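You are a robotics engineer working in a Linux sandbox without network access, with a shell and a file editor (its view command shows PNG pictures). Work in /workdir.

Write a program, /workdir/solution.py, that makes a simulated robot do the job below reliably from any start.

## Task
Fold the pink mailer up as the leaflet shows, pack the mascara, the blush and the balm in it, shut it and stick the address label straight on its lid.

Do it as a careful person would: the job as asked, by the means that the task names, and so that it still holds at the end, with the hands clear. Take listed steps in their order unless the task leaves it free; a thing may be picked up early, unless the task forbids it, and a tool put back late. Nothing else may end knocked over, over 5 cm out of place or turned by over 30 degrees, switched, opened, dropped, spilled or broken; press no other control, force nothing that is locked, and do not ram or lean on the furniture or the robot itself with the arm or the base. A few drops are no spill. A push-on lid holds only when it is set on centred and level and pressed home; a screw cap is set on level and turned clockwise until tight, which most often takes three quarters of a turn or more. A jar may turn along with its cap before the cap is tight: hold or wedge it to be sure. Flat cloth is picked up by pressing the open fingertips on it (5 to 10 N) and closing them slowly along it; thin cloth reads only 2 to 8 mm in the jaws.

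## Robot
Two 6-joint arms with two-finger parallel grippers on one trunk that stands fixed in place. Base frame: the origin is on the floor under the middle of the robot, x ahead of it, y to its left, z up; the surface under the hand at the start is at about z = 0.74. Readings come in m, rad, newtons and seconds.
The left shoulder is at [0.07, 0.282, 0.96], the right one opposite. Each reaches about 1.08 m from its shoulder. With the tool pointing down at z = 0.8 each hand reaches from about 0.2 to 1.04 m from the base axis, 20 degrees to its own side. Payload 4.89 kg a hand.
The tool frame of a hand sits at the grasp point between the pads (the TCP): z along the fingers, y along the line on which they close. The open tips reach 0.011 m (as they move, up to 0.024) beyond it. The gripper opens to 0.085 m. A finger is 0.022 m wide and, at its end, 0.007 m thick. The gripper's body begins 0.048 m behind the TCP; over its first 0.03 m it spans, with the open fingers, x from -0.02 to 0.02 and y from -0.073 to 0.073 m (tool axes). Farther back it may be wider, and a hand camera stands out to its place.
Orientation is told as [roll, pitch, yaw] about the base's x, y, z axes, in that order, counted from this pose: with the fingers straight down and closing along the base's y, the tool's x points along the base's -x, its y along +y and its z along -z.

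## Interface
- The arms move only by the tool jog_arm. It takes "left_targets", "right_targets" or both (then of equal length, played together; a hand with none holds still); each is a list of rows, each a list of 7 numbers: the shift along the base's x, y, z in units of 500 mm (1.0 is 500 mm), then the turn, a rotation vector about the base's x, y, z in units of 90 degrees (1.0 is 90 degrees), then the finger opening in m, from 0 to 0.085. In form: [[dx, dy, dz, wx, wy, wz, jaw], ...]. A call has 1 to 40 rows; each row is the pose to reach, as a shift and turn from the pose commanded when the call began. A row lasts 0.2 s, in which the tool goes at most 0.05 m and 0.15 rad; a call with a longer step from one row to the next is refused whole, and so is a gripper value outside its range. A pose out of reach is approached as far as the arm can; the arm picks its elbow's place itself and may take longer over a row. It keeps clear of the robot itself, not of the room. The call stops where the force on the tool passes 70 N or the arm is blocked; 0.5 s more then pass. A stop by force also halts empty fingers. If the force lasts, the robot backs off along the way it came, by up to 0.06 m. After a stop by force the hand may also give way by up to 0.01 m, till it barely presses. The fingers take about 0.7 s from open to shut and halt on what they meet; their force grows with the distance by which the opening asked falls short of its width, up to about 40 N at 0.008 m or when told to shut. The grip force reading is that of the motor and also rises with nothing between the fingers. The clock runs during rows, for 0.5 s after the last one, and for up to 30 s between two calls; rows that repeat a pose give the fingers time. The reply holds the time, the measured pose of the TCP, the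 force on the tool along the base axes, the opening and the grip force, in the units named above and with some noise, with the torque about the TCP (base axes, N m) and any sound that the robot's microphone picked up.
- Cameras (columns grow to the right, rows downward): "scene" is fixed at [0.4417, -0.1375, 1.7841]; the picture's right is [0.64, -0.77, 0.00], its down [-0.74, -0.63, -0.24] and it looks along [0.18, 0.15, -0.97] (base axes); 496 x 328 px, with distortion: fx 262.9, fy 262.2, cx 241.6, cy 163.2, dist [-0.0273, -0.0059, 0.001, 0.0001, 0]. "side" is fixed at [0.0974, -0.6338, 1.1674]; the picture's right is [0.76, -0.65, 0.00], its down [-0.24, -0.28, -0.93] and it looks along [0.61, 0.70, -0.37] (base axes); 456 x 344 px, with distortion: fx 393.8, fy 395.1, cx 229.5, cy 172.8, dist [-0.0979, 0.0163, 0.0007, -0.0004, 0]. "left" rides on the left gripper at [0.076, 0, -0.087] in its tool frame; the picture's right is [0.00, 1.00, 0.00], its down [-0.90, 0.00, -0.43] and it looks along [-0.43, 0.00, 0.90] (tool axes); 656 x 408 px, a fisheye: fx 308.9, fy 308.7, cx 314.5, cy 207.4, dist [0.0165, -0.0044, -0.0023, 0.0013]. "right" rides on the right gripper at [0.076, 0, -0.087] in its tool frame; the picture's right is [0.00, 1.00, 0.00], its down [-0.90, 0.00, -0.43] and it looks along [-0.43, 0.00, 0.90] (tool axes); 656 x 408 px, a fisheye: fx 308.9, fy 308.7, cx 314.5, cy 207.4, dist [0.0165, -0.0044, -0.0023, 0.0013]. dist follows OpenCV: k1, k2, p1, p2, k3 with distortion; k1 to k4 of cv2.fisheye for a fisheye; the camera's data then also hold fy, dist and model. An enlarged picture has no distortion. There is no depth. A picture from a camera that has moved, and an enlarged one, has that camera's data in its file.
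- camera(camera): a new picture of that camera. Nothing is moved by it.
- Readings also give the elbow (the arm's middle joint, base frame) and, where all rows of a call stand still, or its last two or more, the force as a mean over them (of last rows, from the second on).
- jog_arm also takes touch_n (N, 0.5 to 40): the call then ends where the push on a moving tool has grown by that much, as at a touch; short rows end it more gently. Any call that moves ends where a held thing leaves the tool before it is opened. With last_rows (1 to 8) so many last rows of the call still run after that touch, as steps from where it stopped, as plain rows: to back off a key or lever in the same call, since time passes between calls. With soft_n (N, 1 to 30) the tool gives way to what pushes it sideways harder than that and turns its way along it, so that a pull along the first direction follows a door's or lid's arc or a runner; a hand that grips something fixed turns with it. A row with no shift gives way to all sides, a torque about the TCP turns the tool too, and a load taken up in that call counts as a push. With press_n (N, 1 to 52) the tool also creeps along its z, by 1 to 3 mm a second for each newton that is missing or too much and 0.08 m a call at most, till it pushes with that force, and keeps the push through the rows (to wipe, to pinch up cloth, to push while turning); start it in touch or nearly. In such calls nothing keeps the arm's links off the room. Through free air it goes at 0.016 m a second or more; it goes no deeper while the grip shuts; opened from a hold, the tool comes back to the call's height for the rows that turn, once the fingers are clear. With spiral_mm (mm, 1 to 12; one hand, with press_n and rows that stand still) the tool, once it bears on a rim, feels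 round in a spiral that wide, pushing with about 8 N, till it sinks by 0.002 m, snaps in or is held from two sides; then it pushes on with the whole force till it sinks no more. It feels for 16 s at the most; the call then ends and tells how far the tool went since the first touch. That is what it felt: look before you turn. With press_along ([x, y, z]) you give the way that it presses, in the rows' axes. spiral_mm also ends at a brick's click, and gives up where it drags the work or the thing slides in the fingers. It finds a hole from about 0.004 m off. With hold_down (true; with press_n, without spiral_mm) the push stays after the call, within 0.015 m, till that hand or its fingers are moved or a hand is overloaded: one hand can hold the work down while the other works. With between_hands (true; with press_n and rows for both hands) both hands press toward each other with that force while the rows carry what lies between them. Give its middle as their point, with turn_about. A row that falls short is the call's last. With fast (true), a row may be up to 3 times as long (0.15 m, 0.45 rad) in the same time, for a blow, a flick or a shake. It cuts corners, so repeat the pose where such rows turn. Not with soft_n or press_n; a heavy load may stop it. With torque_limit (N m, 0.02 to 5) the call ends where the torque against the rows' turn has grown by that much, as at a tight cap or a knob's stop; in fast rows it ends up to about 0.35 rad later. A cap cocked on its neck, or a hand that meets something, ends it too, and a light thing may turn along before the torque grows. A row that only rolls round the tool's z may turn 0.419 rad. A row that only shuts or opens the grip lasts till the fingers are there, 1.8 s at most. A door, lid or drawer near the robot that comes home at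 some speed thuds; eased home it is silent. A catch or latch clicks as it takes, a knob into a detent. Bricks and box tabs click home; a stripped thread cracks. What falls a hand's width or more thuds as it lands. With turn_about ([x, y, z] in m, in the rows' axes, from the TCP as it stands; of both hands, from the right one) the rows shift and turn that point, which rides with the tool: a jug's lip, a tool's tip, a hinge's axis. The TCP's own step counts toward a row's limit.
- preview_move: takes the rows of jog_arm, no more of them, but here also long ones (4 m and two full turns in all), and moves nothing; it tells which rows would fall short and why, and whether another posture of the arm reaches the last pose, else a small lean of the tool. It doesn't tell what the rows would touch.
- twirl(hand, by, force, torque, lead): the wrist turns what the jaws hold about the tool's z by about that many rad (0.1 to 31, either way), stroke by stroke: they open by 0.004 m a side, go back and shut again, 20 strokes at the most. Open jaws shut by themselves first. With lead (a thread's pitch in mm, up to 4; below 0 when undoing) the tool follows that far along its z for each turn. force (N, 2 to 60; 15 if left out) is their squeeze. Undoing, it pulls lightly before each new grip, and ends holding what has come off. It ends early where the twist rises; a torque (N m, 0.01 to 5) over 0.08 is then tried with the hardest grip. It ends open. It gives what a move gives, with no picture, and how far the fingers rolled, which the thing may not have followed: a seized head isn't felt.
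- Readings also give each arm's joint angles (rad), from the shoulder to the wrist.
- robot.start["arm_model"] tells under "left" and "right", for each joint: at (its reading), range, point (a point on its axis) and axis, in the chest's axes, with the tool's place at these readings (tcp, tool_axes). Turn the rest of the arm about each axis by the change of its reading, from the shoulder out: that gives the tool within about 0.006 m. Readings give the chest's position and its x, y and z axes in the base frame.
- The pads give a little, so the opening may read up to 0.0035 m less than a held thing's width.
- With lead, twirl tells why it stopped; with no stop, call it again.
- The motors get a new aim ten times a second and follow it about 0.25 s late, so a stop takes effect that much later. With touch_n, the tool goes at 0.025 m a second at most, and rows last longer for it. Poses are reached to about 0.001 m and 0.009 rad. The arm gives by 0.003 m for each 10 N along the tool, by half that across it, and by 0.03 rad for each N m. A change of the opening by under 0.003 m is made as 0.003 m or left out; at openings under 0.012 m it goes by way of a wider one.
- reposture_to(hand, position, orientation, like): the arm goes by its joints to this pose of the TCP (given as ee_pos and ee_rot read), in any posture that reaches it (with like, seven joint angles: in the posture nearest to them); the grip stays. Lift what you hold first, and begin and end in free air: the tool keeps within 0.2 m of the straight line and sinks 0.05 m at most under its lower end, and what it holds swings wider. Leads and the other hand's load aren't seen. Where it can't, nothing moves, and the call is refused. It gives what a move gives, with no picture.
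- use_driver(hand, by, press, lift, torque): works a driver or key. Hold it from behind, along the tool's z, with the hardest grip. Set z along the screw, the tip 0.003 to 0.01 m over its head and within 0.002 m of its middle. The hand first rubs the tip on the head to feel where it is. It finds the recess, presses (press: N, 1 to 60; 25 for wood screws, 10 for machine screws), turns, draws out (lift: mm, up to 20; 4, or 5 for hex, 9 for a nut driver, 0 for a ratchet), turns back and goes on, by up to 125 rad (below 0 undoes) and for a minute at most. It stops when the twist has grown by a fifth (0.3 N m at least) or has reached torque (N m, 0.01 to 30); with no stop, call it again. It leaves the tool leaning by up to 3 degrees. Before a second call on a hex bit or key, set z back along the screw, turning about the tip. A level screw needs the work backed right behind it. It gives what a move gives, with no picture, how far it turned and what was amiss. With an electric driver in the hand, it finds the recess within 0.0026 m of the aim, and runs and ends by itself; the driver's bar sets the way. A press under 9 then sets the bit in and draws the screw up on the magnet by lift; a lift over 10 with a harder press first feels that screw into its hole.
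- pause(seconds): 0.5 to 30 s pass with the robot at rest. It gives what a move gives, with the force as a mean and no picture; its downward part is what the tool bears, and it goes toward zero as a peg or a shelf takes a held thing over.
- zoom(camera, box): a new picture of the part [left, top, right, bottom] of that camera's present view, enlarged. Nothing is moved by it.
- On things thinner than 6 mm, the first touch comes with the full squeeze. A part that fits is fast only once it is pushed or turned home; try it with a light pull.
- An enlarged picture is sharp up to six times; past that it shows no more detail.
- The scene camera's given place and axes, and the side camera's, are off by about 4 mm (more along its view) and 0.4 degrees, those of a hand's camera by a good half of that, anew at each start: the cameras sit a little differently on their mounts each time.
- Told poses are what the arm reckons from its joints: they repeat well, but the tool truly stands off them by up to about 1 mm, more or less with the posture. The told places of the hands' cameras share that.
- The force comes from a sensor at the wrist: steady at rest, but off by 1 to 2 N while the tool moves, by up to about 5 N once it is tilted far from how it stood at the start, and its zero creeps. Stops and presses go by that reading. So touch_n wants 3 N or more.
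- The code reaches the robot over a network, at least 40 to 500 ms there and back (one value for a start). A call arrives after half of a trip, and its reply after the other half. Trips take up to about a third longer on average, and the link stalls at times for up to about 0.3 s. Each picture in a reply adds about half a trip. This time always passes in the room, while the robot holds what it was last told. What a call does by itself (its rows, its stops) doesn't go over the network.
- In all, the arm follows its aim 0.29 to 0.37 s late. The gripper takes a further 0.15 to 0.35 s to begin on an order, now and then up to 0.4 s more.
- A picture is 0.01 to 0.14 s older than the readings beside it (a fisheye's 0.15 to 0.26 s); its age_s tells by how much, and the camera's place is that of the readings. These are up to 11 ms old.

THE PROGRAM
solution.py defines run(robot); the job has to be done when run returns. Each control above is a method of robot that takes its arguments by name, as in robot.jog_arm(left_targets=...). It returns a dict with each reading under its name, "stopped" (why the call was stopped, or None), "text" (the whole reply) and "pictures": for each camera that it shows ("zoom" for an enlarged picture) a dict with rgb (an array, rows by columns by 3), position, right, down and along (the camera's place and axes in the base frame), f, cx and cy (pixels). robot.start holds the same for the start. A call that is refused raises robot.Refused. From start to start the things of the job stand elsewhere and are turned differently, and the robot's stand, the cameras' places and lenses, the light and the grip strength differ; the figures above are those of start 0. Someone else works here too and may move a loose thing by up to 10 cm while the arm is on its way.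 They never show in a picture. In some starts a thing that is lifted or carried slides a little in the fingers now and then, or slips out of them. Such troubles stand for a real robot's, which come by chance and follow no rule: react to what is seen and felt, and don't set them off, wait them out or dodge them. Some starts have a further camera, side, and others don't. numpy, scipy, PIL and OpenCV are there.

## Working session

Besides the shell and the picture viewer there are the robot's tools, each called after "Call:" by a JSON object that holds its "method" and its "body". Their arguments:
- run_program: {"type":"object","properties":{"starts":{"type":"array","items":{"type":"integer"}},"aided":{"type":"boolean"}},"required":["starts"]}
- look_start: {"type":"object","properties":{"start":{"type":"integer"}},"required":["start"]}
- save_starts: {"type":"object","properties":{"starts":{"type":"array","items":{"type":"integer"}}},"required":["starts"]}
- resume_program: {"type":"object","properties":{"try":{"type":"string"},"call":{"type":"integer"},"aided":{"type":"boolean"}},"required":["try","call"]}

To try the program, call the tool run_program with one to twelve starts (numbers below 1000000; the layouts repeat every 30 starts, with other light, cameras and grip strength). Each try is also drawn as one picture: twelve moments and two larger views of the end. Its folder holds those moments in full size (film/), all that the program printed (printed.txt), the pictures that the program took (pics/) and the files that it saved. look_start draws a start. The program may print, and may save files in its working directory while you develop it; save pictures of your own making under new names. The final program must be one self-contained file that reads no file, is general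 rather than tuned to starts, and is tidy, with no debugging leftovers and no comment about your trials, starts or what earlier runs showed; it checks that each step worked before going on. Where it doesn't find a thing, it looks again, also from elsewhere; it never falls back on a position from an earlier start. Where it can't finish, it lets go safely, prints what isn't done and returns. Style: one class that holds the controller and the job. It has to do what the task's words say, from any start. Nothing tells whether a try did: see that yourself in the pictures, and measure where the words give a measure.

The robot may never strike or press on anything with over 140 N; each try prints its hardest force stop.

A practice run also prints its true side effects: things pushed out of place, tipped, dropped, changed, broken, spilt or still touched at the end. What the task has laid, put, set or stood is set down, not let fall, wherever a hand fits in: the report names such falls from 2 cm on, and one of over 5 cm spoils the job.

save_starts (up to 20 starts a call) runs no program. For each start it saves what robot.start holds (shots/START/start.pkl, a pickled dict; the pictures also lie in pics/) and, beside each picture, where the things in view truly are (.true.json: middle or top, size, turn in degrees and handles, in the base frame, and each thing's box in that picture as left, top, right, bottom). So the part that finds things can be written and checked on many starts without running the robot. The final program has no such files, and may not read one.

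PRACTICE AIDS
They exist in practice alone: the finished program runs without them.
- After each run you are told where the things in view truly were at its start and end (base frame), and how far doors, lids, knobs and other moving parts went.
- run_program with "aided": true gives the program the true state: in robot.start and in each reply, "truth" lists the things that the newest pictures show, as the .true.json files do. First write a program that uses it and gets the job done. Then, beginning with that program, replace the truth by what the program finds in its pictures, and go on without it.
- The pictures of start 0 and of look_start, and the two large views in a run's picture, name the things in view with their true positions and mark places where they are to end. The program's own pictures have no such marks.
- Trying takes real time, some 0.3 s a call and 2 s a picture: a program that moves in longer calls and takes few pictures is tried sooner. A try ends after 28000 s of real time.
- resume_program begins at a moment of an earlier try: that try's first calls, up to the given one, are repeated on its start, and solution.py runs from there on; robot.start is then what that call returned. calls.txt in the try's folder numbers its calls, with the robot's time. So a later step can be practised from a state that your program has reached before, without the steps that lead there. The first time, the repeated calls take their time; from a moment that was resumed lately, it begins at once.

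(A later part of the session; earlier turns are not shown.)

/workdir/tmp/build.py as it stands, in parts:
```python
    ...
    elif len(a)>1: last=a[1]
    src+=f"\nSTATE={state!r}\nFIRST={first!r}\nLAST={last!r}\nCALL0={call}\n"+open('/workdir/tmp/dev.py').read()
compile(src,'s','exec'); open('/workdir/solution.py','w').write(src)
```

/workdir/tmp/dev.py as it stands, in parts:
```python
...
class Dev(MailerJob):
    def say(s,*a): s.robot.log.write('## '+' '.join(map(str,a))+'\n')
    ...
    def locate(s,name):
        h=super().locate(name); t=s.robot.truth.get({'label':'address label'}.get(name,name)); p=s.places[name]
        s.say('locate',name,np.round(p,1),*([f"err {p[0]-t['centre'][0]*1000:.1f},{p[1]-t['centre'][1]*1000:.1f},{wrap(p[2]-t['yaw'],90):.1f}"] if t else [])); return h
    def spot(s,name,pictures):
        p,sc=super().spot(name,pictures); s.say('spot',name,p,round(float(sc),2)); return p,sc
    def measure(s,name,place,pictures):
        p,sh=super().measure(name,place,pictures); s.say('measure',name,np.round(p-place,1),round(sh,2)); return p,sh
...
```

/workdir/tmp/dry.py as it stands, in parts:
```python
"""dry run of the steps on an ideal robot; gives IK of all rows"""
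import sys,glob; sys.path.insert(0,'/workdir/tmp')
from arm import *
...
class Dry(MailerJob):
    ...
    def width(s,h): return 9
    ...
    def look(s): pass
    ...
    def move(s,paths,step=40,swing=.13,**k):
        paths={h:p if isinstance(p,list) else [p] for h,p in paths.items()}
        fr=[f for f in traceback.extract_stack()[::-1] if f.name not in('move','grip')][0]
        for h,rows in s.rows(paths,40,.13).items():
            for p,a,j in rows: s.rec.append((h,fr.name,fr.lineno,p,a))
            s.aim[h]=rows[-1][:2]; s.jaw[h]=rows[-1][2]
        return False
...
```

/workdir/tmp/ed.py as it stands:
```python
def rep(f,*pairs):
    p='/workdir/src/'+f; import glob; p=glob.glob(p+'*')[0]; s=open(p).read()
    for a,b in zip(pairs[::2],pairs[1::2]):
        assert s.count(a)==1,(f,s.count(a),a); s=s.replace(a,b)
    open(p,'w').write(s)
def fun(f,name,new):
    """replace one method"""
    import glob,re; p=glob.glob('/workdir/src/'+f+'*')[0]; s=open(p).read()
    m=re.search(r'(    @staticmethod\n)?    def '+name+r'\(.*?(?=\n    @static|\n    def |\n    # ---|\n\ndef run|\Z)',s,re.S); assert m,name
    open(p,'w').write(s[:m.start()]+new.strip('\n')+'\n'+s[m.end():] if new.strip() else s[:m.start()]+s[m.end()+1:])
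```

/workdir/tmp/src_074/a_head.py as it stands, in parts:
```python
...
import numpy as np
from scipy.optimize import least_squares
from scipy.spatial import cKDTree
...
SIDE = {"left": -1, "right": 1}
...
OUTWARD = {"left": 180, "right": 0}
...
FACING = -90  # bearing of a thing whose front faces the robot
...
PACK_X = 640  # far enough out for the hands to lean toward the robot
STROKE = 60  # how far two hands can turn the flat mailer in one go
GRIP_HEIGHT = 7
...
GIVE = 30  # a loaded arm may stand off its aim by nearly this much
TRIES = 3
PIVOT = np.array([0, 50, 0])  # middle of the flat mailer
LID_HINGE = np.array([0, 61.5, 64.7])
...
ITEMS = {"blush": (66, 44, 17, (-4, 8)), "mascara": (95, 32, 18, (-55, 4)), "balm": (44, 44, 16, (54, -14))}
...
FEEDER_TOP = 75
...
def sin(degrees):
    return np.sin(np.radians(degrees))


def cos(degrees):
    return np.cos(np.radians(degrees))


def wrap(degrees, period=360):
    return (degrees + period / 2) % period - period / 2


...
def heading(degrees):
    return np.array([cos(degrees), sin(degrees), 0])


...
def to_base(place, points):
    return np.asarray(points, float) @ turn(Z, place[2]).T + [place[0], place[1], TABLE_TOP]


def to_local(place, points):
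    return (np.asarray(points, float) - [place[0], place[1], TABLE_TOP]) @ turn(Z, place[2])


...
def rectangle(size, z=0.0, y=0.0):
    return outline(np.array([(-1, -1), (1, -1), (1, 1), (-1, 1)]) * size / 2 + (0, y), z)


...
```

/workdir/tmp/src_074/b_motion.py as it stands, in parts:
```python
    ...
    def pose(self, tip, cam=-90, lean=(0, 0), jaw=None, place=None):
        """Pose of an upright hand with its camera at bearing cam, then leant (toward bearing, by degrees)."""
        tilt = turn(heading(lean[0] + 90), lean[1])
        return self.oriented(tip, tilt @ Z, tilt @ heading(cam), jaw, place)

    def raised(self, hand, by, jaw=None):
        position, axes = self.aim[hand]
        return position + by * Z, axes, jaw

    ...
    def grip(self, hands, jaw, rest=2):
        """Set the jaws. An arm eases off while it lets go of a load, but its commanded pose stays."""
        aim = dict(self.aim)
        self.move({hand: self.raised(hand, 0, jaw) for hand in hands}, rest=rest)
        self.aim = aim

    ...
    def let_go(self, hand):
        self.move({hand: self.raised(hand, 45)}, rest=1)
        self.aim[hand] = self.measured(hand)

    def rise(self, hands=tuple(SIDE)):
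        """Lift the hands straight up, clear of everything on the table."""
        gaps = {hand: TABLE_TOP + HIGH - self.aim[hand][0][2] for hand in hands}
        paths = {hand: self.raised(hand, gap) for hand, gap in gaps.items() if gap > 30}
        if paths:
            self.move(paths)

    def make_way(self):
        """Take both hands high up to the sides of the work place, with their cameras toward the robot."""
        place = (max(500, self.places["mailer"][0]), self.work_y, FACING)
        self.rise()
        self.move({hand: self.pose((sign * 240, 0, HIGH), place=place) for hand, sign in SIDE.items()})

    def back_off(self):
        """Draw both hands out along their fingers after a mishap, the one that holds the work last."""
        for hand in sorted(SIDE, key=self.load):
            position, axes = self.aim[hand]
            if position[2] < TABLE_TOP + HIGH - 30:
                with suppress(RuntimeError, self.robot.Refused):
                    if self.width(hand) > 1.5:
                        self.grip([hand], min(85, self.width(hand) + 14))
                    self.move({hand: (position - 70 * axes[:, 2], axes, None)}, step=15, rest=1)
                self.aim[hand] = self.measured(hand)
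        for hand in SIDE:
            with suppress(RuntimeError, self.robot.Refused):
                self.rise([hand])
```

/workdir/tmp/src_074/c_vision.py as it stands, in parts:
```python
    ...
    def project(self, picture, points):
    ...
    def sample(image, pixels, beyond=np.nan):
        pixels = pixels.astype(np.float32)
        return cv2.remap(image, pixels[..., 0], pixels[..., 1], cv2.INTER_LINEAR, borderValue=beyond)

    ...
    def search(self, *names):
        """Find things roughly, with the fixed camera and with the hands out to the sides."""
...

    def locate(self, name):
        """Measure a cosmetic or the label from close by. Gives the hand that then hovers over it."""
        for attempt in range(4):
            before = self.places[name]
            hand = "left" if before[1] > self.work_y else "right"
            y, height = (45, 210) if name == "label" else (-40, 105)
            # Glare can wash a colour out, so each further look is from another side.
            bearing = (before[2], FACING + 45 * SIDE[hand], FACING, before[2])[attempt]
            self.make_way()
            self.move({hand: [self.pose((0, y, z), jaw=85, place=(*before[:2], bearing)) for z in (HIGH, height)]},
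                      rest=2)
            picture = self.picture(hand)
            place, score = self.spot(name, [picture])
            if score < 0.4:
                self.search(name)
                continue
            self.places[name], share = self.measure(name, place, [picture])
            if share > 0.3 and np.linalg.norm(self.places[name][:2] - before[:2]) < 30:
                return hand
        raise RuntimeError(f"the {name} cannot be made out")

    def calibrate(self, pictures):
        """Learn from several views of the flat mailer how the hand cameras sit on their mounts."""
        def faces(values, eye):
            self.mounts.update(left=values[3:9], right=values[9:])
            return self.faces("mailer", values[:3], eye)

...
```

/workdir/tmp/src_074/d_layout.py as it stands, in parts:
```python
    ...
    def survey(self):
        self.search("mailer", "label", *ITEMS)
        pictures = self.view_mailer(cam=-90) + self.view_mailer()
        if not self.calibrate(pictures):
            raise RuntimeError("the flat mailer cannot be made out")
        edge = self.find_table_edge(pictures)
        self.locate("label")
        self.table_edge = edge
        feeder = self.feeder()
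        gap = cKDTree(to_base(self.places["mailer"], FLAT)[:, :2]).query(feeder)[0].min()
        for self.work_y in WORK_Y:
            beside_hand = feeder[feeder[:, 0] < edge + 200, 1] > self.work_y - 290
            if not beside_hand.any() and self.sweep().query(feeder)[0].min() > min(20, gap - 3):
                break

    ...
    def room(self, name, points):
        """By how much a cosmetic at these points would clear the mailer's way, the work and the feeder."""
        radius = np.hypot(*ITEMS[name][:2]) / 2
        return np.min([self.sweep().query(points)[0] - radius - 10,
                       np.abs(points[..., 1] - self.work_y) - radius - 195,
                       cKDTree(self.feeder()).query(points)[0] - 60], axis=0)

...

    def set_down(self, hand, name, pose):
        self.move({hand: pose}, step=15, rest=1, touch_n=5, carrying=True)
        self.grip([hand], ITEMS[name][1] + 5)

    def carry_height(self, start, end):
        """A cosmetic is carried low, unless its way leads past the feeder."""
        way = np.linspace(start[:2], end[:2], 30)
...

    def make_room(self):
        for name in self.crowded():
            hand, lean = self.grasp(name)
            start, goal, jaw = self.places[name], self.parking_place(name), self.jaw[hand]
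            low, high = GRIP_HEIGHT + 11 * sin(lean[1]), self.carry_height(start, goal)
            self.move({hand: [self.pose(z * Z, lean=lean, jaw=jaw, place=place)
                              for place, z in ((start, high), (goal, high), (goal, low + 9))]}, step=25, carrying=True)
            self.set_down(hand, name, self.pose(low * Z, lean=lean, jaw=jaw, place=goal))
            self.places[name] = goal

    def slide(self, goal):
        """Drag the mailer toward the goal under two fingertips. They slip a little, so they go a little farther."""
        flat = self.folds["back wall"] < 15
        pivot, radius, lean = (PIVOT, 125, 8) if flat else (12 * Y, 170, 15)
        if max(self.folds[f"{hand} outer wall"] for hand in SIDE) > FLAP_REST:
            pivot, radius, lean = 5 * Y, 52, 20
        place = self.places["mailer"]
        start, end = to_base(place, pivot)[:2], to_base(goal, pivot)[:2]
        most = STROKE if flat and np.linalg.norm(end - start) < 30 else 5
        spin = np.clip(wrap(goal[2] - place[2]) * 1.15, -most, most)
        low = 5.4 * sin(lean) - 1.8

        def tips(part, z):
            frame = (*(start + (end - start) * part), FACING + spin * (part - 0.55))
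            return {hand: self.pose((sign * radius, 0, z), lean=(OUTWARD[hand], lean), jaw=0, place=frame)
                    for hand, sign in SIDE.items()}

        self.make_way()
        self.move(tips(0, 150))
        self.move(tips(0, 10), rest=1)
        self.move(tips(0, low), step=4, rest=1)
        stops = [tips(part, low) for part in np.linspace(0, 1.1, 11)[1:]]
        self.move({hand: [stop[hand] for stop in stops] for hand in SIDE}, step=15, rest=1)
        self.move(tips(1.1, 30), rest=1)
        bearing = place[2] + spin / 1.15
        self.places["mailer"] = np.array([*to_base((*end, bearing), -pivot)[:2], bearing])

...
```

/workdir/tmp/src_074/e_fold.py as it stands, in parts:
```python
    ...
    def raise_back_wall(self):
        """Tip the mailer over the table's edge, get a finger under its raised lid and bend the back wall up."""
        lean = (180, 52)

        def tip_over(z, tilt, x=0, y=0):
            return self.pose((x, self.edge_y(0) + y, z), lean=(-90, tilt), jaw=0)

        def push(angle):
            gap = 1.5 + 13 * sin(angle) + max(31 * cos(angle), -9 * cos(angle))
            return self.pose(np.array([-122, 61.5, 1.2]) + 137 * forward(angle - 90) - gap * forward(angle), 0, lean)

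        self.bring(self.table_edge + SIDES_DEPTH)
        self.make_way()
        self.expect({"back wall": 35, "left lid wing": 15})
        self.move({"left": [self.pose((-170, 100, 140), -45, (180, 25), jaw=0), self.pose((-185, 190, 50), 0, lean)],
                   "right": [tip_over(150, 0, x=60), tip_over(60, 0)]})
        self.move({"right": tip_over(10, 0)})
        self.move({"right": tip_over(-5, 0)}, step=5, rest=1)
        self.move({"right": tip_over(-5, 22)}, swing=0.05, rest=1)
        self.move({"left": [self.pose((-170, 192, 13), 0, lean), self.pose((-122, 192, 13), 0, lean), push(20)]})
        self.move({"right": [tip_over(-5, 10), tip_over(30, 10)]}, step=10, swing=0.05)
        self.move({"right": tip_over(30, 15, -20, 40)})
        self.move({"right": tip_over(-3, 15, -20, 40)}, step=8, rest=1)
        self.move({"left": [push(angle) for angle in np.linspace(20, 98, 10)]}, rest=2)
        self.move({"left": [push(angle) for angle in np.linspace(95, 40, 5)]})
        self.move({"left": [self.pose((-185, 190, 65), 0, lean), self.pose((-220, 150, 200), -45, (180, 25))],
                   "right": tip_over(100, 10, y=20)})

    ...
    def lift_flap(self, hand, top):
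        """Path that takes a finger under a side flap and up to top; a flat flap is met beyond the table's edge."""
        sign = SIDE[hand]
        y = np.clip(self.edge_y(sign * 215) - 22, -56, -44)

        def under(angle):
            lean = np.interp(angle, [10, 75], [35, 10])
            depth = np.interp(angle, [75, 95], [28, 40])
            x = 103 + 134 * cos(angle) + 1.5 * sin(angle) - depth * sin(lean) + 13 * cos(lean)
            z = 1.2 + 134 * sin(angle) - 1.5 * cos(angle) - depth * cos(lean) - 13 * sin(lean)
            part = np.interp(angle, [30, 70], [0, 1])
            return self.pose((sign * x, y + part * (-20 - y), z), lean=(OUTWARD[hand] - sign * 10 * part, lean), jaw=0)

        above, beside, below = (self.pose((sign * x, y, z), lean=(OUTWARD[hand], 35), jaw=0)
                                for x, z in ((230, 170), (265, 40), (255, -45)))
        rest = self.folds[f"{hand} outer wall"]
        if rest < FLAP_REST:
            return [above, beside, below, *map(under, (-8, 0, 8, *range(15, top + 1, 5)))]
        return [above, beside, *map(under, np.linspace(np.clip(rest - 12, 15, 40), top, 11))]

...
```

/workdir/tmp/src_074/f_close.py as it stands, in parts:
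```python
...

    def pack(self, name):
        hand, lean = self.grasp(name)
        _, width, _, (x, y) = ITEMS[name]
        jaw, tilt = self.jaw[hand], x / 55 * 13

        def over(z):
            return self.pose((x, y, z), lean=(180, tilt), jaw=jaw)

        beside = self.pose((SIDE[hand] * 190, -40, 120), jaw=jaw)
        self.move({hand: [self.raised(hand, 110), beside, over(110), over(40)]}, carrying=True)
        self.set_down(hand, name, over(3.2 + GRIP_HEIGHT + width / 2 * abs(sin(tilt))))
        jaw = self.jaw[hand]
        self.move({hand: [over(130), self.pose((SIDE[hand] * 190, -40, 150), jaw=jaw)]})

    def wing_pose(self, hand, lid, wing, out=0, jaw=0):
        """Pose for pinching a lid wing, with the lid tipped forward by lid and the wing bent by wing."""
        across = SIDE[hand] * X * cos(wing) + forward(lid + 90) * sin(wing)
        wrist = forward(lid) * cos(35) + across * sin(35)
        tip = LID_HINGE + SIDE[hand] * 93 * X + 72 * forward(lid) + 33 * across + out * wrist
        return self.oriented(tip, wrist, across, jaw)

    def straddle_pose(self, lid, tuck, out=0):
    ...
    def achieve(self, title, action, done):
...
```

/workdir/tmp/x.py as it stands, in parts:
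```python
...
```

```bash
cd /workdir && cat > tmp/e2.py <<'E'
import sys; sys.path.insert(0,'/workdir/tmp')
from ed import *
rep('a','TRIES = 3\n','TRIES = 4\n',
    'STROKE = 60 ','FAR = np.array([945, 480])  # beyond this x or y, an upright hand nears the end of its reach or the wall\nSTROKE = 60 ')
fun('c','locate','''
    def locate(self, name):
        """Measure a cosmetic or the label from close by. Gives the hand that then hovers over it, and its picture."""
        poor_views = 0
        for _ in range(2 * TRIES):
            before = self.places[name]
            hand = "left" if before[1] > self.work_y else "right"
            y, height = (45, 210) if name == "label" else (-40, 105)
            # Glare can wash a colour out, so a poor view is followed by one from another side.
            bearing = (before[2], FACING + 45 * SIDE[hand], FACING)[poor_views % 3]
            stand = (*np.minimum(before[:2], FAR - 40), bearing)
            self.make_way()
            self.move({hand: [self.pose((0, y, z), jaw=85, place=stand) for z in (210, height)]}, rest=2)
            picture = self.picture(hand)
            place, score = self.spot(name, [picture])
            if score < 0.4:
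                poor_views += 1
                self.search(name)
                continue
            self.places[name], share = self.measure(name, place, [picture])
            if np.linalg.norm(self.places[name][:2] - before[:2]) < 30:
                if share > 0.3:
                    return hand, picture
                poor_views += 1
        raise RuntimeError(f"the {name} cannot be made out")
''')
fun('d','grasp','''
    def obstacles(self, name, picture):
        """Points of everything that stands round a cosmetic, and of the tall things among it."""
        tall = self.feeder()
        if self.clicks:
            tall = np.vstack([tall, to_base(self.places["mailer"], rectangle((210, 126)))[:, :2]])
        x, y = np.meshgrid(*[np.arange(-120, 121, 3)] * 2)
        grid = to_base(self.places[name], np.stack([x, y, np.full(x.shape, 14)], -1))
        pixels = self.project(picture, grid)
        taken = np.any([self.sample(picture["maps"][other], pixels) > 1 for other in ITEMS if other != name], axis=0)
        return cKDTree(np.vstack([tall, grid[binary_opening(taken)][:, :2]])), cKDTree(tall)

    def hand_fits(self, name, everything, tall):
        """Whether a cosmetic is within easy reach, with room for the fingers and the knuckles beside it."""
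        place, span = self.places[name], ITEMS[name][1] / 2 + 13
        fingers = to_base(place, [(sign * span, y, 0) for sign in (-1, 1) for y in (-5, 5)])[:, :2]
        knuckles = to_base(place, np.linspace(-1, 1, 9)[:, None] * (span + 15) * X)[:, :2]
        return everything.query(fingers)[0].min() > 11 and tall.query(knuckles)[0].min() > 22 and all(place[:2] < FAR)

    def drag_free(self, hand, name, everything):
        """Press the fingertips on a cosmetic and draw it the way that has most room."""
        place, bearings = self.places[name], np.arange(0, 360, 15)
        ends = place[:2] + 45 * np.column_stack([cos(bearings), sin(bearings)])
        best = np.min([everything.query(ends)[0], ends[:, 0] - self.table_edge, *(FAR - ends).T], axis=0).argmax()
        bearing = bearings[best]
        over = [self.pose(z * Z, FACING + wrap(bearing - FACING, 180), (bearing, 15), 0, (*place[:2], 0))
                for z in (110, 52, 10)]
        self.move({hand: over[:2]}, rest=1)
        if self.move({hand: over[2]}, step=5, touch_n=4):
            position, axes = self.aim[hand]
            self.move({hand: (position + 45 * heading(bearing), axes, None)}, step=6, rest=1,
                      press_n=6, press_along=[0, 0, -1])
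            self.places[name] = np.array([*ends[best], place[2]])
        self.let_go(hand)

    def approach(self, name):
        """Locate a cosmetic and see that a hand fits round it. Gives the hand and its lean, away from the feeder."""
        for attempt in range(TRIES):
            hand, picture = self.locate(name)
            place, feeder, lean = self.places[name], self.feeder(), (-90, 0)
            gap, nearest = cKDTree(feeder).query(place[:2])
            if name == "balm" and gap < 100:
                x, y = place[:2] - feeder[nearest]
                away = np.degrees(np.arctan2(y, x))
                place[2] = FACING + wrap(away, 180)
                lean = (away - place[2], np.interp(gap, [35, 60], [20, 0]))
            everything, tall = self.obstacles(name, picture)
            if attempt == TRIES - 1 or self.hand_fits(name, everything, tall):
                return hand, lean
            self.drag_free(hand, name, everything)

    def grasp(self, name):
        """Take hold of a cosmetic where it lies, flat or on its side. Gives the hand and its lean."""
        hand, lean = self.approach(name)
        place, (length, width, height, _) = self.places[name], ITEMS[name]
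        low = GRIP_HEIGHT + 11 * sin(lean[1])
        over = [self.pose(heading(lean[0]) * z * sin(lean[1]) + (low + z) * Z, lean=lean, jaw=width + 16, place=place)
                for z in (100, 20, 0)]
        self.move({hand: over[:2]}, rest=1)
        if self.move({hand: over[2]}, touch_n=5):
            raise RuntimeError(f"the fingers came down on the {name} or beside it")
        for size in (width, height):
            self.move({hand: self.pose(low * Z, lean=lean, jaw=size - 3, place=place)}, rest=3)
            if self.reply[f"{hand}_grasp_force"] > 2:
                break
        if abs(self.width(hand) - size) > 4 or self.reply[f"{hand}_grasp_force"] < 2:
            raise RuntimeError(f"the {name} is not in the fingers")
        if length > size == width:
            pictures = [self.picture(hand)]
            held, score = self.spot(name, pictures)
            if score > 0.45 and np.linalg.norm(self.measure(name, held, pictures)[0][:2] - place[:2]) > 8:
                raise RuntimeError(f"the {name} is not held by its middle")
        return hand, lean
''')
fun('d','set_down','''
    def set_down(self, hand, pose):
        self.move({hand: pose}, step=15, rest=1, touch_n=5, carrying=True)
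        self.grip([hand], self.jaw[hand] + 8)
''')
rep('d','self.set_down(hand, name, self.pose(low','self.set_down(hand, self.pose(low',
    'min(20, gap - 3)','min(15, gap - 3)','5 * Y, 52, 20','5 * Y, 68, 10')
rep('a','from scipy.optimize','from scipy.ndimage import binary_opening\nfrom scipy.optimize')
fun('f','pack','''
    def pack(self, name):
        """Carry a cosmetic low to the side of the box, clear of the lid's wings, and lift it in over the wall."""
        def over(z):
            return self.pose((x, y, z), lean=(180, tilt), jaw=jaw)

        hand, lean = self.grasp(name)
        sign, jaw, start = SIDE[hand], self.jaw[hand], self.places[name]
        x, y = ITEMS[name][3]
        tilt = x / 55 * 13
        across, along, _ = to_local(self.places["mailer"], to_base(start, np.zeros(3)))
        beside = (sign * np.clip(abs(across), 190, 230), -20)
        stops = [(sign * max(abs(across), 230), along), beside] if along > 20 else [beside]
        height = self.carry_height(start, to_base(self.places["mailer"], (*beside, 0)))
        way = [self.pose((*stop, height), jaw=jaw) for stop in stops]
        self.move({hand: [self.raised(hand, height - GRIP_HEIGHT), *way, self.pose((sign * 170, y, 100), jaw=jaw),
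                          over(95), over(40)]}, carrying=True)
        self.set_down(hand, over(3.2 + GRIP_HEIGHT + jaw / 2 * abs(sin(tilt))))
        jaw = self.jaw[hand]
        self.move({hand: [over(130), self.pose((sign * 190, -40, 150), jaw=jaw)]})
''')
rep('e','self.pose((-185, 190, 50), 0, lean)','self.pose((-163, 190, 50), 0, lean)',
    'self.pose((-170, 192, 13), 0, lean)','self.pose((-163, 192, 13), 0, lean)',
    'self.pose((-185, 190, 65), 0, lean)','self.pose((-168, 190, 65), 0, lean)',
    'lean=(OUTWARD[hand], 35), jaw=0)\n                                for x, z','lean=(OUTWARD[hand], 28), jaw=0)\n                                for x, z')
E
python3 tmp/e2.py && sed -i 's/h=super().locate(name); t=/h=super().locate(name); t=/' tmp/dev.py && python3 - <<'E'
p='/workdir/tmp/dev.py'; s=open(p).read()
s=s.replace("    def spot(s,name,pictures):","    def hand_fits(s,name,a,b):\n        ok=super().hand_fits(name,a,b); s.say('fits',name,ok,a.n-b.n); return ok\n    def spot(s,name,pictures):")
open(p,'w').write(s)
E
cd tmp; python3 dry.py 500 50 | cut -c1-60; python3 dry.py 400 60 | head -3| cut -c1-60
```

```text
('raise_back_wall', 852) 0.531 0.0 [0.473 0.531 0.407 0.349]
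('lock_side', 990) 0.528 0.0 [0.459 0.528 0.408 0.393] [0.39
('raise_back_wall', 846) 0.526 0.0 [0.477 0.526 0.402 0.344]
('raise_back_wall', 841) 0.526 0.0 [0.473 0.526 0.402 0.344]
('raise_flap', 936) 0.522 0.0 [0.45  0.522 0.404 0.393] [0.3
('fold_ears', 893) 0.507 0.0 [0.437 0.507 0.384 0.347] [0.39
('fold_ears', 899) 0.502 0.0 [0.437 0.502 0.381 0.344] [0.35
('rise', 280) 0.498 0.0 [0.402 0.498 0.376 0.358] [0.343 0.4
('raise_back_wall', 850) 0.493 0.0 [0.458 0.493 0.367 0.303]
('raise_back_wall', 852) 0.534 0.0 [0.473 0.534 0.412 0.359]
('raise_back_wall', 846) 0.53 0.0 [0.482 0.53  0.407 0.354] 
('raise_back_wall', 841) 0.53 0.0 [0.474 0.53  0.407 0.354] 
```

```bash
cd /workdir && cat > tmp/e2.py <<'E'
import sys; sys.path.insert(0,'/workdir/tmp')
from ed import *
fun('f','pack','''
    def pack(self, name):
        """Carry a cosmetic low along a lane that clears the lid's wings, and lift it in over the side wall."""
        def over(z):
            return self.pose((x, y, z), lean=(180, tilt), jaw=jaw)

        hand, _ = self.grasp(name)
        sign, jaw, start, mailer = SIDE[hand], self.jaw[hand], self.places[name], self.places["mailer"]
        x, y = ITEMS[name][3]
        tilt = x / 55 * 13
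        lane = [(along, mailer[1] - sign * 230, FACING) for along in (start[0], mailer[0])]
        height = self.carry_height([start, *lane])
        way = [self.pose(height * Z, jaw=jaw, place=stop) for stop in lane]
        self.move({hand: [self.raised(hand, height - GRIP_HEIGHT), *way, self.pose((sign * 170, y, 100), jaw=jaw),
                          over(95), over(40)]}, carrying=True)
        self.set_down(hand, over(3.2 + GRIP_HEIGHT + jaw / 2 * abs(sin(tilt))))
        jaw = self.jaw[hand]
        self.move({hand: [over(130), self.pose((sign * 190, -40, 150), jaw=jaw)]})
''')
fun('d','carry_height','''
    def carry_height(self, stops):
        """A cosmetic is carried low, unless its way leads past the feeder."""
        way = np.vstack([np.linspace(start[:2], end[:2], 30) for start, end in zip(stops, stops[1:])])
        return FEEDER_TOP + 25 if cKDTree(self.feeder()).query(way)[0].min() < 70 else 35
''')
rep('d','self.carry_height(start, goal)','self.carry_height([start, goal])')
rep('e','self.pose((-220, 150, 200), -45, (180, 25))','self.pose((-205, 150, 200), -45, (180, 25))')
E
python3 tmp/e2.py
cat > tmp/exp.py <<'E'
def exp(j,see):
    T=j.robot.truth
    def tr(n): t=T.get(n); j.say('TRUE',n,t and (t['centre'],t['yaw'],t.get('tilt')))
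    def put(name,X,Y,b,z=7,roll=0):
        hand,_=j.grasp(name); jaw=j.jaw[hand]; m=j.places['mailer']; p=(*to_base(m,(X,Y,0))[:2],b)
        j.move({hand:[j.raised(hand,40),j.pose(47*Z,jaw=jaw,place=p),j.pose(z*Z,lean=(180,roll),jaw=jaw,place=p)]},step=20)
        j.grip([hand],jaw+14); j.move({hand:j.raised(hand,90)}); j.places[name]=np.array(p)
    def shove(name,dx,dy):
        hand,_=j.locate(name); p=j.places[name]
        o=[j.pose(z*Z,jaw=0,place=(*p[:2],-90)) for z in(110,52,10)]
        j.move({hand:o[:2]},rest=1); j.move({hand:o[2]},step=5,touch_n=4); q,a=j.aim[hand]
        j.move({hand:(q+(dx,dy,0),a,None)},step=6,rest=1,press_n=6,press_along=[0,0,-1]); j.let_go(hand); p[:2]+=(dx,dy)
    j.look()
    put('blush',-200,0,-90); put('mascara',-290,10,-90); tr('blush'); tr('mascara')
    shove('blush',0,-68); shove('mascara',0,-112); j.make_way(); see('scene'); tr('blush'); tr('mascara')
    for n in('blush','mascara'):
        j.achieve('pack the '+n,partial(j.pack,n),partial(j.packed,n)); tr(n)
E
grep STEP runs/074_start22/log.txt | tail -8; ls runs/074_start22/*.pkl | tr '\n' ' '
```

```text
## STEP lock the right side wall call 207
## STEP crease the tuck flap call 228
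## STEP pack the blush call 243
## STEP pack the mascara call 258
## STEP pack the balm call 273
## STEP shut the lid call 287
## STEP lay the label on the lid call 304
## STEP press the label on call 327
runs/074_start22/state_0.pkl runs/074_start22/state_115.pkl runs/074_start22/state_127.pkl runs/074_start22/state_14.pkl runs/074_start22/state_140.pkl runs/074_start22/state_153.pkl runs/074_start22/state_163.pkl runs/074_start22/state_173.pkl runs/074_start22/state_207.pkl runs/074_start22/state_228.pkl runs/074_start22/state_243.pkl runs/074_start22/state_258.pkl runs/074_start22/state_273.pkl runs/074_start22/state_28.pkl runs/074_start22/state_287.pkl runs/074_start22/state_304.pkl runs/074_start22/state_327.pkl runs/074_start22/state_89.pkl 
```

```bash
cd /workdir && python3 tmp/x.py 074_start22 243 243 tmp/exp.py
```

```text
(no output)
```

Call:
{"method": "resume_program", "body": {"try": "074_start22", "call": 243, "aided": true}}

```text
start 22: the program ran to its end; ended at 668 s after 61 calls; force stops 0; side effects: none; picture: runs/075_start22/film.png
truly, at the start (base frame, m): pink mailer middle [0.75, 0.125, 0.741], turned 126.0 degrees; mascara middle [0.831, 0.341, 0.749], turned -161.0 degrees; pink mailer inside top [0.747, 0.123, 0.743], turned 126.0 degrees; blush middle [0.7, 0.403, 0.748], turned 153.0 degrees; balm middle [0.666, -0.162, 0.748], turned -19.0 degrees; address label middle [0.719, -0.381, 0.815], turned -94.0 degrees; pink mailer right inner wall middle [0.632, 0.291, 0.741], turned to 0.0 degrees (shut 90.0, open 0.0); pink mailer right wall top middle [0.652, 0.264, 0.741], turned to 0.0 degrees (shut 90.0, open 0.0); label feeder middle [0.754, -0.384, 0.777], turned -94.0 degrees; pink mailer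 right outer wall middle [0.672, 0.235, 0.741], turned to 0.0 degrees (shut 90.0, open 0.0); pink mailer right back ear middle [0.602, 0.176, 0.741], turned to 0.0 degrees (shut 90.0, open 0.0); pink mailer left lid wing middle [0.666, -0.076, 0.741], turned to 0.0 degrees (shut 90.0, open 0.0); pink mailer right front ear middle [0.751, 0.282, 0.741], turned to -0.0 degrees (shut 90.0, open 0.0); pink mailer right lid wing middle [0.532, 0.111, 0.741], turned to 0.0 degrees (shut 90.0, open 0.0); pink mailer tuck flap middle [0.529, -0.033, 0.741], turned to -0.0 degrees (shut 90.0, open 0.0); pink mailer left back ear middle [0.75, -0.032, 0.741], turned to 0.0 degrees (shut 90.0, open 0.0)
truly, at the end (base frame, m): pink mailer middle [0.639, 0.015, 0.741], turned -90.0 degrees; mascara middle [0.648, 0.2, 0.749], turned 173.0 degrees; pink mailer inside top [0.643, 0.015, 0.743], turned -90.0 degrees; blush middle [0.593, 0.153, 0.748], turned 180.0 degrees; balm middle [0.6, -0.3, 0.748], turned -19.0 degrees; address label middle [0.719, -0.381, 0.815], turned -94.0 degrees; pink mailer left lid wing middle [0.719, 0.13, 0.863], turned to 16.5 degrees (shut 90.0, open 0.0); pink mailer tuck flap middle [0.731, 0.016, 0.935], turned to 65.6 degrees (shut 90.0, open 0.0); pink mailer right lid wing middle [0.726, -0.1, 0.86], turned to 0.1 degrees (shut 90.0, open 0.0); pink mailer left wall top middle [0.638, 0.116, 0.805], turned to 86.3 degrees (shut 90.0, open 0.0); pink mailer left front ear middle [0.604, 0.116, 0.772], turned to 89.5 degrees (shut 90.0, open 0.0); pink mailer left outer wall middle [0.638, 0.119, 0.773], turned to 89.6 degrees (shut 90.0, open 0.0); pink mailer left inner wall middle [0.638, 0.112, 0.774], turned to 93.1 degrees (shut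 90.0, open 0.0); pink mailer lid middle [0.725, 0.016, 0.859], turned to -23.8 degrees (shut 90.0, open 0.0); pink mailer right wall top middle [0.639, -0.085, 0.805], turned to 86.6 degrees (shut 90.0, open 0.0); pink mailer left back ear middle [0.673, 0.116, 0.772], turned to 89.5 degrees (shut 90.0, open 0.0)
truly, parts that move: pink mailer right inner wall turns from 90 (shut) to 0 (open) degrees: 0 at the start, 0 to 108.9 on the way, 92.7 at the end; pink mailer right wall top turns from 90 (shut) to 0 (open) degrees: 0 at the start, 0 to 99.5 on the way, 86.6 at the end; pink mailer right outer wall turns from 90 (shut) to 0 (open) degrees: 0 at the start, 0 to 90.4 on the way, 89.6 at the end; pink mailer right back ear turns from 90 (shut) to 0 (open) degrees: 0 at the start, -1 to 135.7 on the way, 89.5 at the end; pink mailer left lid wing turns from 90 (shut) to 0 (open) degrees: 0 at the start, 0 to 36.8 on the way, 16.5 at the end; pink mailer right front ear turns from 90 (shut) to 0 (open) degrees: -0 at the start, -0.3 to 138.4 on the way, 89.5 at the end; pink mailer right lid wing turns from 90 (shut) to 0 (open) degrees: 0 at the start, 0 to 0.1 on the way, 0.1 at the end; pink mailer tuck flap turns from 90 (shut) to 0 (open) degrees: -0 at the start, -0.2 to 126.3 on the way, 65.6 at the end
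Could not pack the blush: a pose was out of reach
Traceback (most recent call last):
  File "solution.py", line 1358, in run
    try: exp(j,see)
         ~~~^^^^^^^
  File "solution.py", line 1376, in exp
    j.achieve('pack the '+n,partial(j.pack,n),partial(j.packed,n)); tr(n)
    ~~~~~~~~~^^^^^^^^^^^^^^^^^^^^^^^^^^^^^^^^^^^^^^^^^^^^^^^^^^^^^
  File "solution.py", line 1344, in achieve
    super().achieve(title,act,done)
    ~~~~~~~~~~~~~~~^^^^^^^^^^^^^^^^
  File "solution.py", line 1243, in achieve
    if done():
       ~~~~^^
  File "solution.py", line 1067, in packed
    pictures = self.look()
  File "solution.py", line 525, in look
    pictures = self.view_mailer()
  File "solution.py", line 507, in view_mailer
    self.move({hand: self.pose((sign * (115 if cam is None else 150), 0, HIGH), cam or OUTWARD[hand], jaw=85,
    ~~~~~~~~~^^^^^^^^^^^^^^^^^^^^^^^^^^^^^^^^^^^^^^^^^^^^^^^^^^^^^^^^^^^^^^^^^^^^^^^^^^^^^^^^^^^^^^^^^^^^^^^^
  File "solution.py", line 237, in move
    raise RuntimeError("a pose was out of reach")
RuntimeError: a pose was out of reach

    pictures = self.view_mailer()
  File "solution.py", line 507, in view_mailer
    self.move({hand: self.pose((sign * (115 if cam is None else 150), 0, HIGH), cam or OUTWARD[hand], jaw=85,
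    ~~~~~~~~~^^^^^^^^^^^^^^^^^^^^^^^^^^^^^^^^^^^^^^^^^^^^^^^^^^^^^^^^^^^^^^^^^^^^^^^^^^^^^^^^^^^^^^^^^^^^^^^^
                               place=place) for hand, sign in SIDE.items()}, rest=2)
                               ^^^^^^^^^^^^^^^^^^^^^^^^^^^^^^^^^^^^^^^^^^^^^^^^^^^^^
  File "solution.py", line 237, in move
    raise RuntimeError("a pose was out of reach")
RuntimeError: a pose was out of reach
```

```bash
cd /workdir && cut -d'|' -f1 runs/075_start22/log.txt | cut -c1-330 | grep -v 'spot\|measure \|look share' | sed -n '18,80p'
```

```text
262 jog_arm t=590 grasp:727<put:1364 L[-322,192,7] F[-1,0,1] w48.0 g0 
263 jog_arm t=592 grasp:730<put:1364 L[-322,192,7] F[0,-1,0] w31.6 g7 
265 jog_arm t=596 put:1365<exp:1373 L[-290,10,7] F[0,1,0] w31.6 g7 
266 jog_arm t=598 grip:260<put:1366 L[-290,10,9] F[0,1,1] w43.3 g0 
267 jog_arm t=599 put:1366<exp:1373 L[-290,10,99] F[-1,0,0] w43.3 g0 
## TRUE blush ([0.638, 0.22, 0.748], 180.0, 0)
## TRUE mascara ([0.649, 0.31, 0.749], 180.0, 0)
268 jog_arm t=601 rise:280<make_way:285 L[-289,10,268] F[0,0,0] w43.3 g0 
269 jog_arm t=602 make_way:286<locate:567 L[-239,-1,292] F[-1,0,0] w43.3 g0 R[241,1,303] F[0,-1,1] w84.8 g0 
270 jog_arm t=604 locate:568<locate:1317 L[-199,-40,105] F[0,0,0] w84.8 g0 
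## locate blush [639.1 220.9 -90.2] err 1.1,0.9,-0.2
272 jog_arm t=606 shove:1370<exp:1374 L[-200,0,52] F[-1,0,0] w0.0 g20 
273 jog_arm t=609 shove:1370<exp:1374 L[-200,0,17] F[0,-1,2] w0.0 g20 STOP stopped in row 9 (left hand): the force on the tool changed by as much as was asked; the commanded pose now li 
274 jog_arm t=612 shove:1371<exp:1374 L[-132,1,17] F[-2,0,4] w0.0 g15 
275 jog_arm t=614 let_go:272<shove:1371 L[-132,0,60] F[-1,-1,-1] w0.0 g21 
276 jog_arm t=616 rise:280<make_way:285 L[-132,-1,266] F[-1,0,-1] w0.0 g20 
277 jog_arm t=617 make_way:286<locate:567 L[-240,0,290] F[0,0,0] w0.0 g20 R[240,1,303] F[0,0,0] w84.8 g0 
278 jog_arm t=619 locate:568<locate:1317 L[-290,-30,105] F[0,0,1] w85.3 g0 
## locate mascara [648.9 310.8 -90.4] err -0.1,0.8,-0.4
280 jog_arm t=621 shove:1370<exp:1374 L[-290,10,52] F[0,0,0] w0.0 g14 
281 jog_arm t=624 shove:1370<exp:1374 L[-290,11,18] F[0,0,2] w0.0 g14 STOP stopped in row 9 (left hand): the force on the tool changed by as much as was asked; the commanded pose now li 
282 jog_arm t=628 shove:1371<exp:1374 L[-179,11,18] F[-2,0,5] w0.0 g15 
283 jog_arm t=630 let_go:272<shove:1371 L[-178,10,60] F[0,-1,0] w0.0 g13 
284 jog_arm t=632 rise:280<make_way:285 L[-178,10,267] F[0,0,0] w0.0 g14 
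285 jog_arm t=633 make_way:286<exp:1374 L[-240,-1,290] F[0,0,0] w0.0 g13 R[240,1,304] F[0,0,1] w84.8 g0 
## see 286 M639,16,-90 lid=-24 Tflap=66 LLwing=16 LWtop=86 LIwall=93 RWtop=87 RIwall=93
## TRUE blush ([0.638, 0.153, 0.748], 180.0, 0)
## TRUE mascara ([0.648, 0.2, 0.749], 173.0, 0)
287 jog_arm t=636 view_mailer:507<look:525 L[-115,50,290] F[-1,0,0] w84.8 g0 R[116,50,290] F[0,0,1] w84.8 g0 
## STEP pack the blush call 289
290 jog_arm t=640 make_way:286<locate:567 L[-243,-1,303] F[0,0,0] w84.8 g0 R[237,1,304] F[0,0,1] w84.8 g0 
291 jog_arm t=643 locate:568<locate:1317 L[-136,-40,105] F[-1,-1,1] w84.8 g0 
## locate blush [639.1 153.3 -90.1] err 1.1,0.3,-0.1
## fits blush False 343
293 jog_arm t=645 drag_free:695<approach:717 L[-136,0,52] F[-1,0,0] w0.0 g20 
294 jog_arm t=648 drag_free:696<approach:717 L[-136,1,20] F[-1,0,1] w0.0 g16 STOP stopped in row 9 (left hand): the force on the tool changed by as much as was asked; the commanded pose now li 
295 jog_arm t=650 drag_free:698<approach:717 L[-136,-44,19] F[0,2,6] w0.0 g15 
296 jog_arm t=652 let_go:272<drag_free:701 L[-137,-45,63] F[-1,-1,-1] w0.0 g20 
297 jog_arm t=654 rise:280<make_way:285 L[-137,-45,266] F[-1,0,0] w0.0 g20 
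298 jog_arm t=655 make_way:286<locate:567 L[-243,0,290] F[0,0,0] w0.0 g20 R[237,1,304] F[0,0,1] w84.8 g0 
299 jog_arm t=658 locate:568<locate:1317 L[-136,-85,105] F[-1,0,1] w84.8 g0 
## locate blush [594.2 153.2 -90.1] err 1.2,0.2,-0.1
## fits blush False 386
301 jog_arm t=663 drag_free:695<approach:717 L[-137,-45,109] F[-1,-1,0] w0.0 g16 left hand out of reach, approached as far as the arm can: row 23 (row 23: joint 6 at its end (1 is at the shoulder); short by 0.001 m and 0.052 rad) 
302 jog_arm t=665 back_off:296 L[-142,-63,177] F[-1,0,-1] w0.0 g16 
303 jog_arm t=667 rise:280<back_off:300 L[-142,-62,267] F[-1,0,-1] w0.0 g16 
304 jog_arm t=668 view_mailer:507<look:525 L[-143,-65,280] F[-1,0,-1] w85.3 g0 R[229,4,303] F[0,0,1] w84.8 g0 left hand out of reach, approached as far as the arm can: row 1 (row 1: joint 6 at its end (1 is at the shoulder); short by 0.008 m and 0.122 rad) 
```

View /workdir/runs/075_start22/film.png

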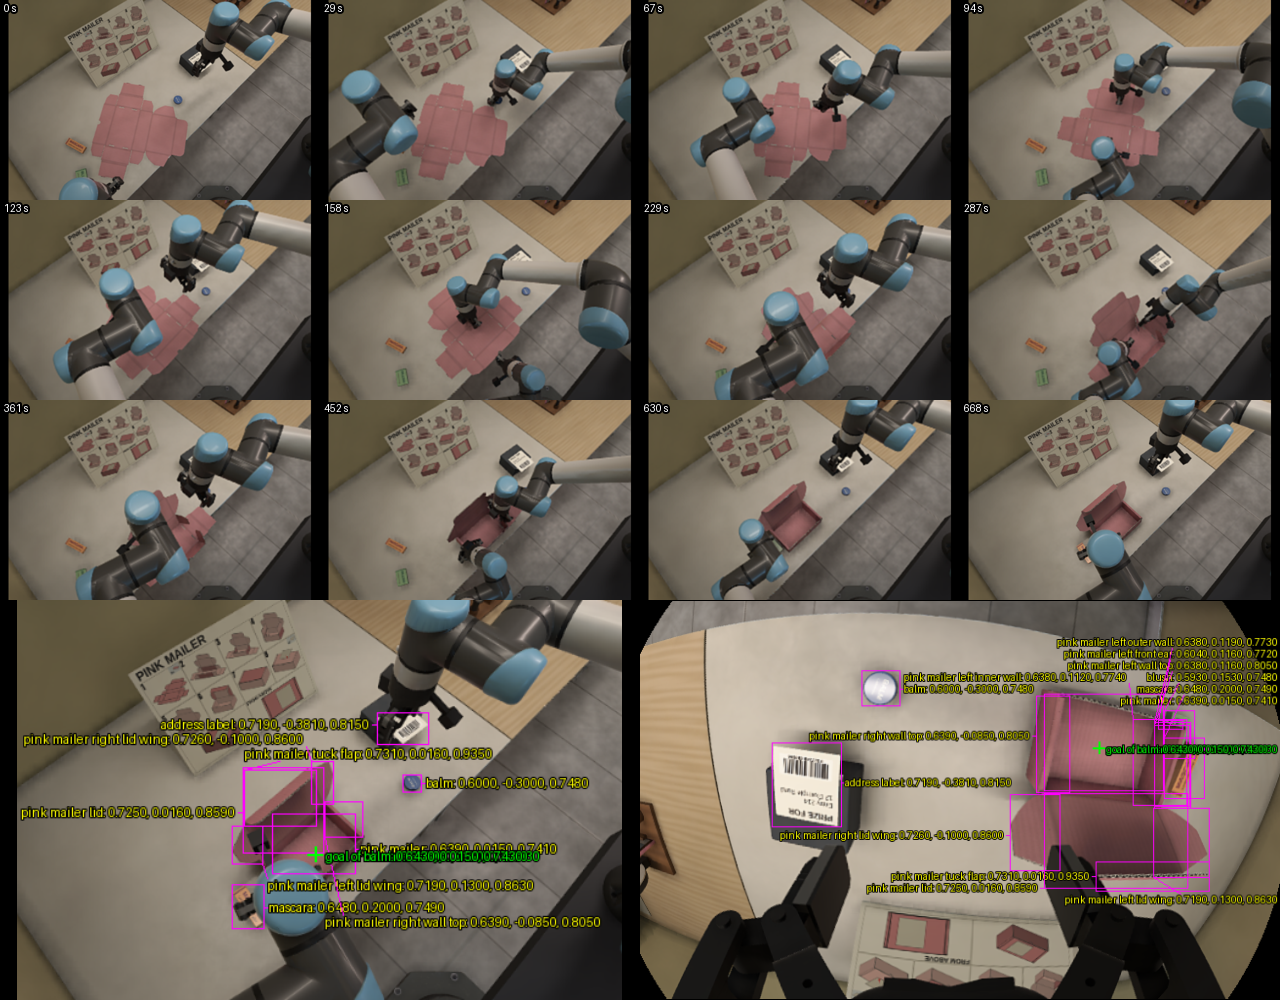

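```bash
cd /workdir && cat > tmp/e2.py <<'E'
import sys; sys.path.insert(0,'/workdir/tmp')
from ed import *
rep('d','self.pose(z * Z, FACING + wrap(bearing - FACING, 180), (bearing, 15), 0, (*place[:2], 0))','self.pose(z * Z, 180 + wrap(bearing, 180), (bearing, 15), 0, (*place[:2], 0))')
rep('b','''                self.rise([hand])
''','''                self.rise([hand])
        if "mailer" in self.places:
            with suppress(RuntimeError, self.robot.Refused):
                self.make_way()
''')
E
python3 tmp/e2.py; python3 tmp/x.py 074_start22 243 243 tmp/exp.py
```

```text
(no output)
```

Call:
{"method": "resume_program", "body": {"try": "074_start22", "call": 243, "aided": true}}

```text
start 22: the program ran to its end; ended at 720 s after 92 calls; force stops 0; side effects: none; picture: runs/076_start22/film.png
truly, at the start (base frame, m): pink mailer middle [0.75, 0.125, 0.741], turned 126.0 degrees; mascara middle [0.831, 0.341, 0.749], turned -161.0 degrees; pink mailer inside top [0.747, 0.123, 0.743], turned 126.0 degrees; blush middle [0.7, 0.403, 0.748], turned 153.0 degrees; balm middle [0.666, -0.162, 0.748], turned -19.0 degrees; address label middle [0.719, -0.381, 0.815], turned -94.0 degrees; pink mailer right inner wall middle [0.632, 0.291, 0.741], turned to 0.0 degrees (shut 90.0, open 0.0); pink mailer right wall top middle [0.652, 0.264, 0.741], turned to 0.0 degrees (shut 90.0, open 0.0); label feeder middle [0.754, -0.384, 0.777], turned -94.0 degrees; pink mailer right outer wall middle [0.672, 0.235, 0.741], turned to 0.0 degrees (shut 90.0, open 0.0); pink mailer right back ear middle [0.602, 0.176, 0.741], turned to 0.0 degrees (shut 90.0, open 0.0); pink mailer left lid wing middle [0.666, -0.076, 0.741], turned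 to 0.0 degrees (shut 90.0, open 0.0); pink mailer right front ear middle [0.751, 0.282, 0.741], turned to -0.0 degrees (shut 90.0, open 0.0); pink mailer right lid wing middle [0.532, 0.111, 0.741], turned to 0.0 degrees (shut 90.0, open 0.0); pink mailer tuck flap middle [0.529, -0.033, 0.741], turned to -0.0 degrees (shut 90.0, open 0.0); pink mailer left back ear middle [0.75, -0.032, 0.741], turned to 0.0 degrees (shut 90.0, open 0.0)
truly, at the end (base frame, m): pink mailer middle [0.639, 0.013, 0.741], turned -90.0 degrees; mascara middle [0.642, 0.071, 0.752], turned -179.0 degrees; pink mailer inside top [0.643, 0.013, 0.743], turned -90.0 degrees; blush middle [0.646, 0.016, 0.751], turned 180.0 degrees; balm middle [0.6, -0.3, 0.748], turned -19.0 degrees; address label middle [0.719, -0.381, 0.815], turned -94.0 degrees; pink mailer tuck flap middle [0.731, 0.013, 0.935], turned to 65.6 degrees (shut 90.0, open 0.0); pink mailer left lid wing middle [0.719, 0.128, 0.863], turned to 16.5 degrees (shut 90.0, open 0.0); pink mailer right lid wing middle [0.727, -0.102, 0.86], turned to 0.1 degrees (shut 90.0, open 0.0); pink mailer lid middle [0.725, 0.013, 0.859], turned to -23.8 degrees (shut 90.0, open 0.0); pink mailer right wall top middle [0.639, -0.088, 0.805], turned to 86.6 degrees (shut 90.0, open 0.0); pink mailer left wall top middle [0.638, 0.113, 0.805], turned to 86.2 degrees (shut 90.0, open 0.0); pink mailer right inner wall middle [0.639, -0.084, 0.774], turned to 92.7 degrees (shut 90.0, open 0.0); pink mailer right outer wall middle [0.639, -0.091, 0.773], turned to 89.6 degrees (shut 90.0, open 0.0); pink mailer left inner wall middle [0.638, 0.109, 0.774], turned to 93.1 degrees (shut 90.0, open 0.0); pink mailer left outer wall middle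 [0.638, 0.116, 0.773], turned to 89.6 degrees (shut 90.0, open 0.0)
truly, parts that move: pink mailer right inner wall turns from 90 (shut) to 0 (open) degrees: 0 at the start, 0 to 92.7 on the way, 92.7 at the end; pink mailer right wall top turns from 90 (shut) to 0 (open) degrees: 0 at the start, 0 to 86.6 on the way, 86.6 at the end; pink mailer right outer wall turns from 90 (shut) to 0 (open) degrees: 0 at the start, 0 to 89.6 on the way, 89.6 at the end; pink mailer right back ear turns from 90 (shut) to 0 (open) degrees: 0 at the start, 0 to 89.5 on the way, 89.5 at the end; pink mailer left lid wing turns from 90 (shut) to 0 (open) degrees: 0 at the start, 0 to 16.5 on the way, 16.5 at the end; pink mailer right front ear turns from 90 (shut) to 0 (open) degrees: -0 at the start, -0 to 89.5 on the way, 89.5 at the end; pink mailer right lid wing turns from 90 (shut) to 0 (open) degrees: 0 at the start, 0 to 0.1 on the way, 0.1 at the end; pink mailer tuck flap turns from 90 (shut) to 0 (open) degrees: -0 at the start, -0 to 65.7 on the way, 65.6 at the end
```

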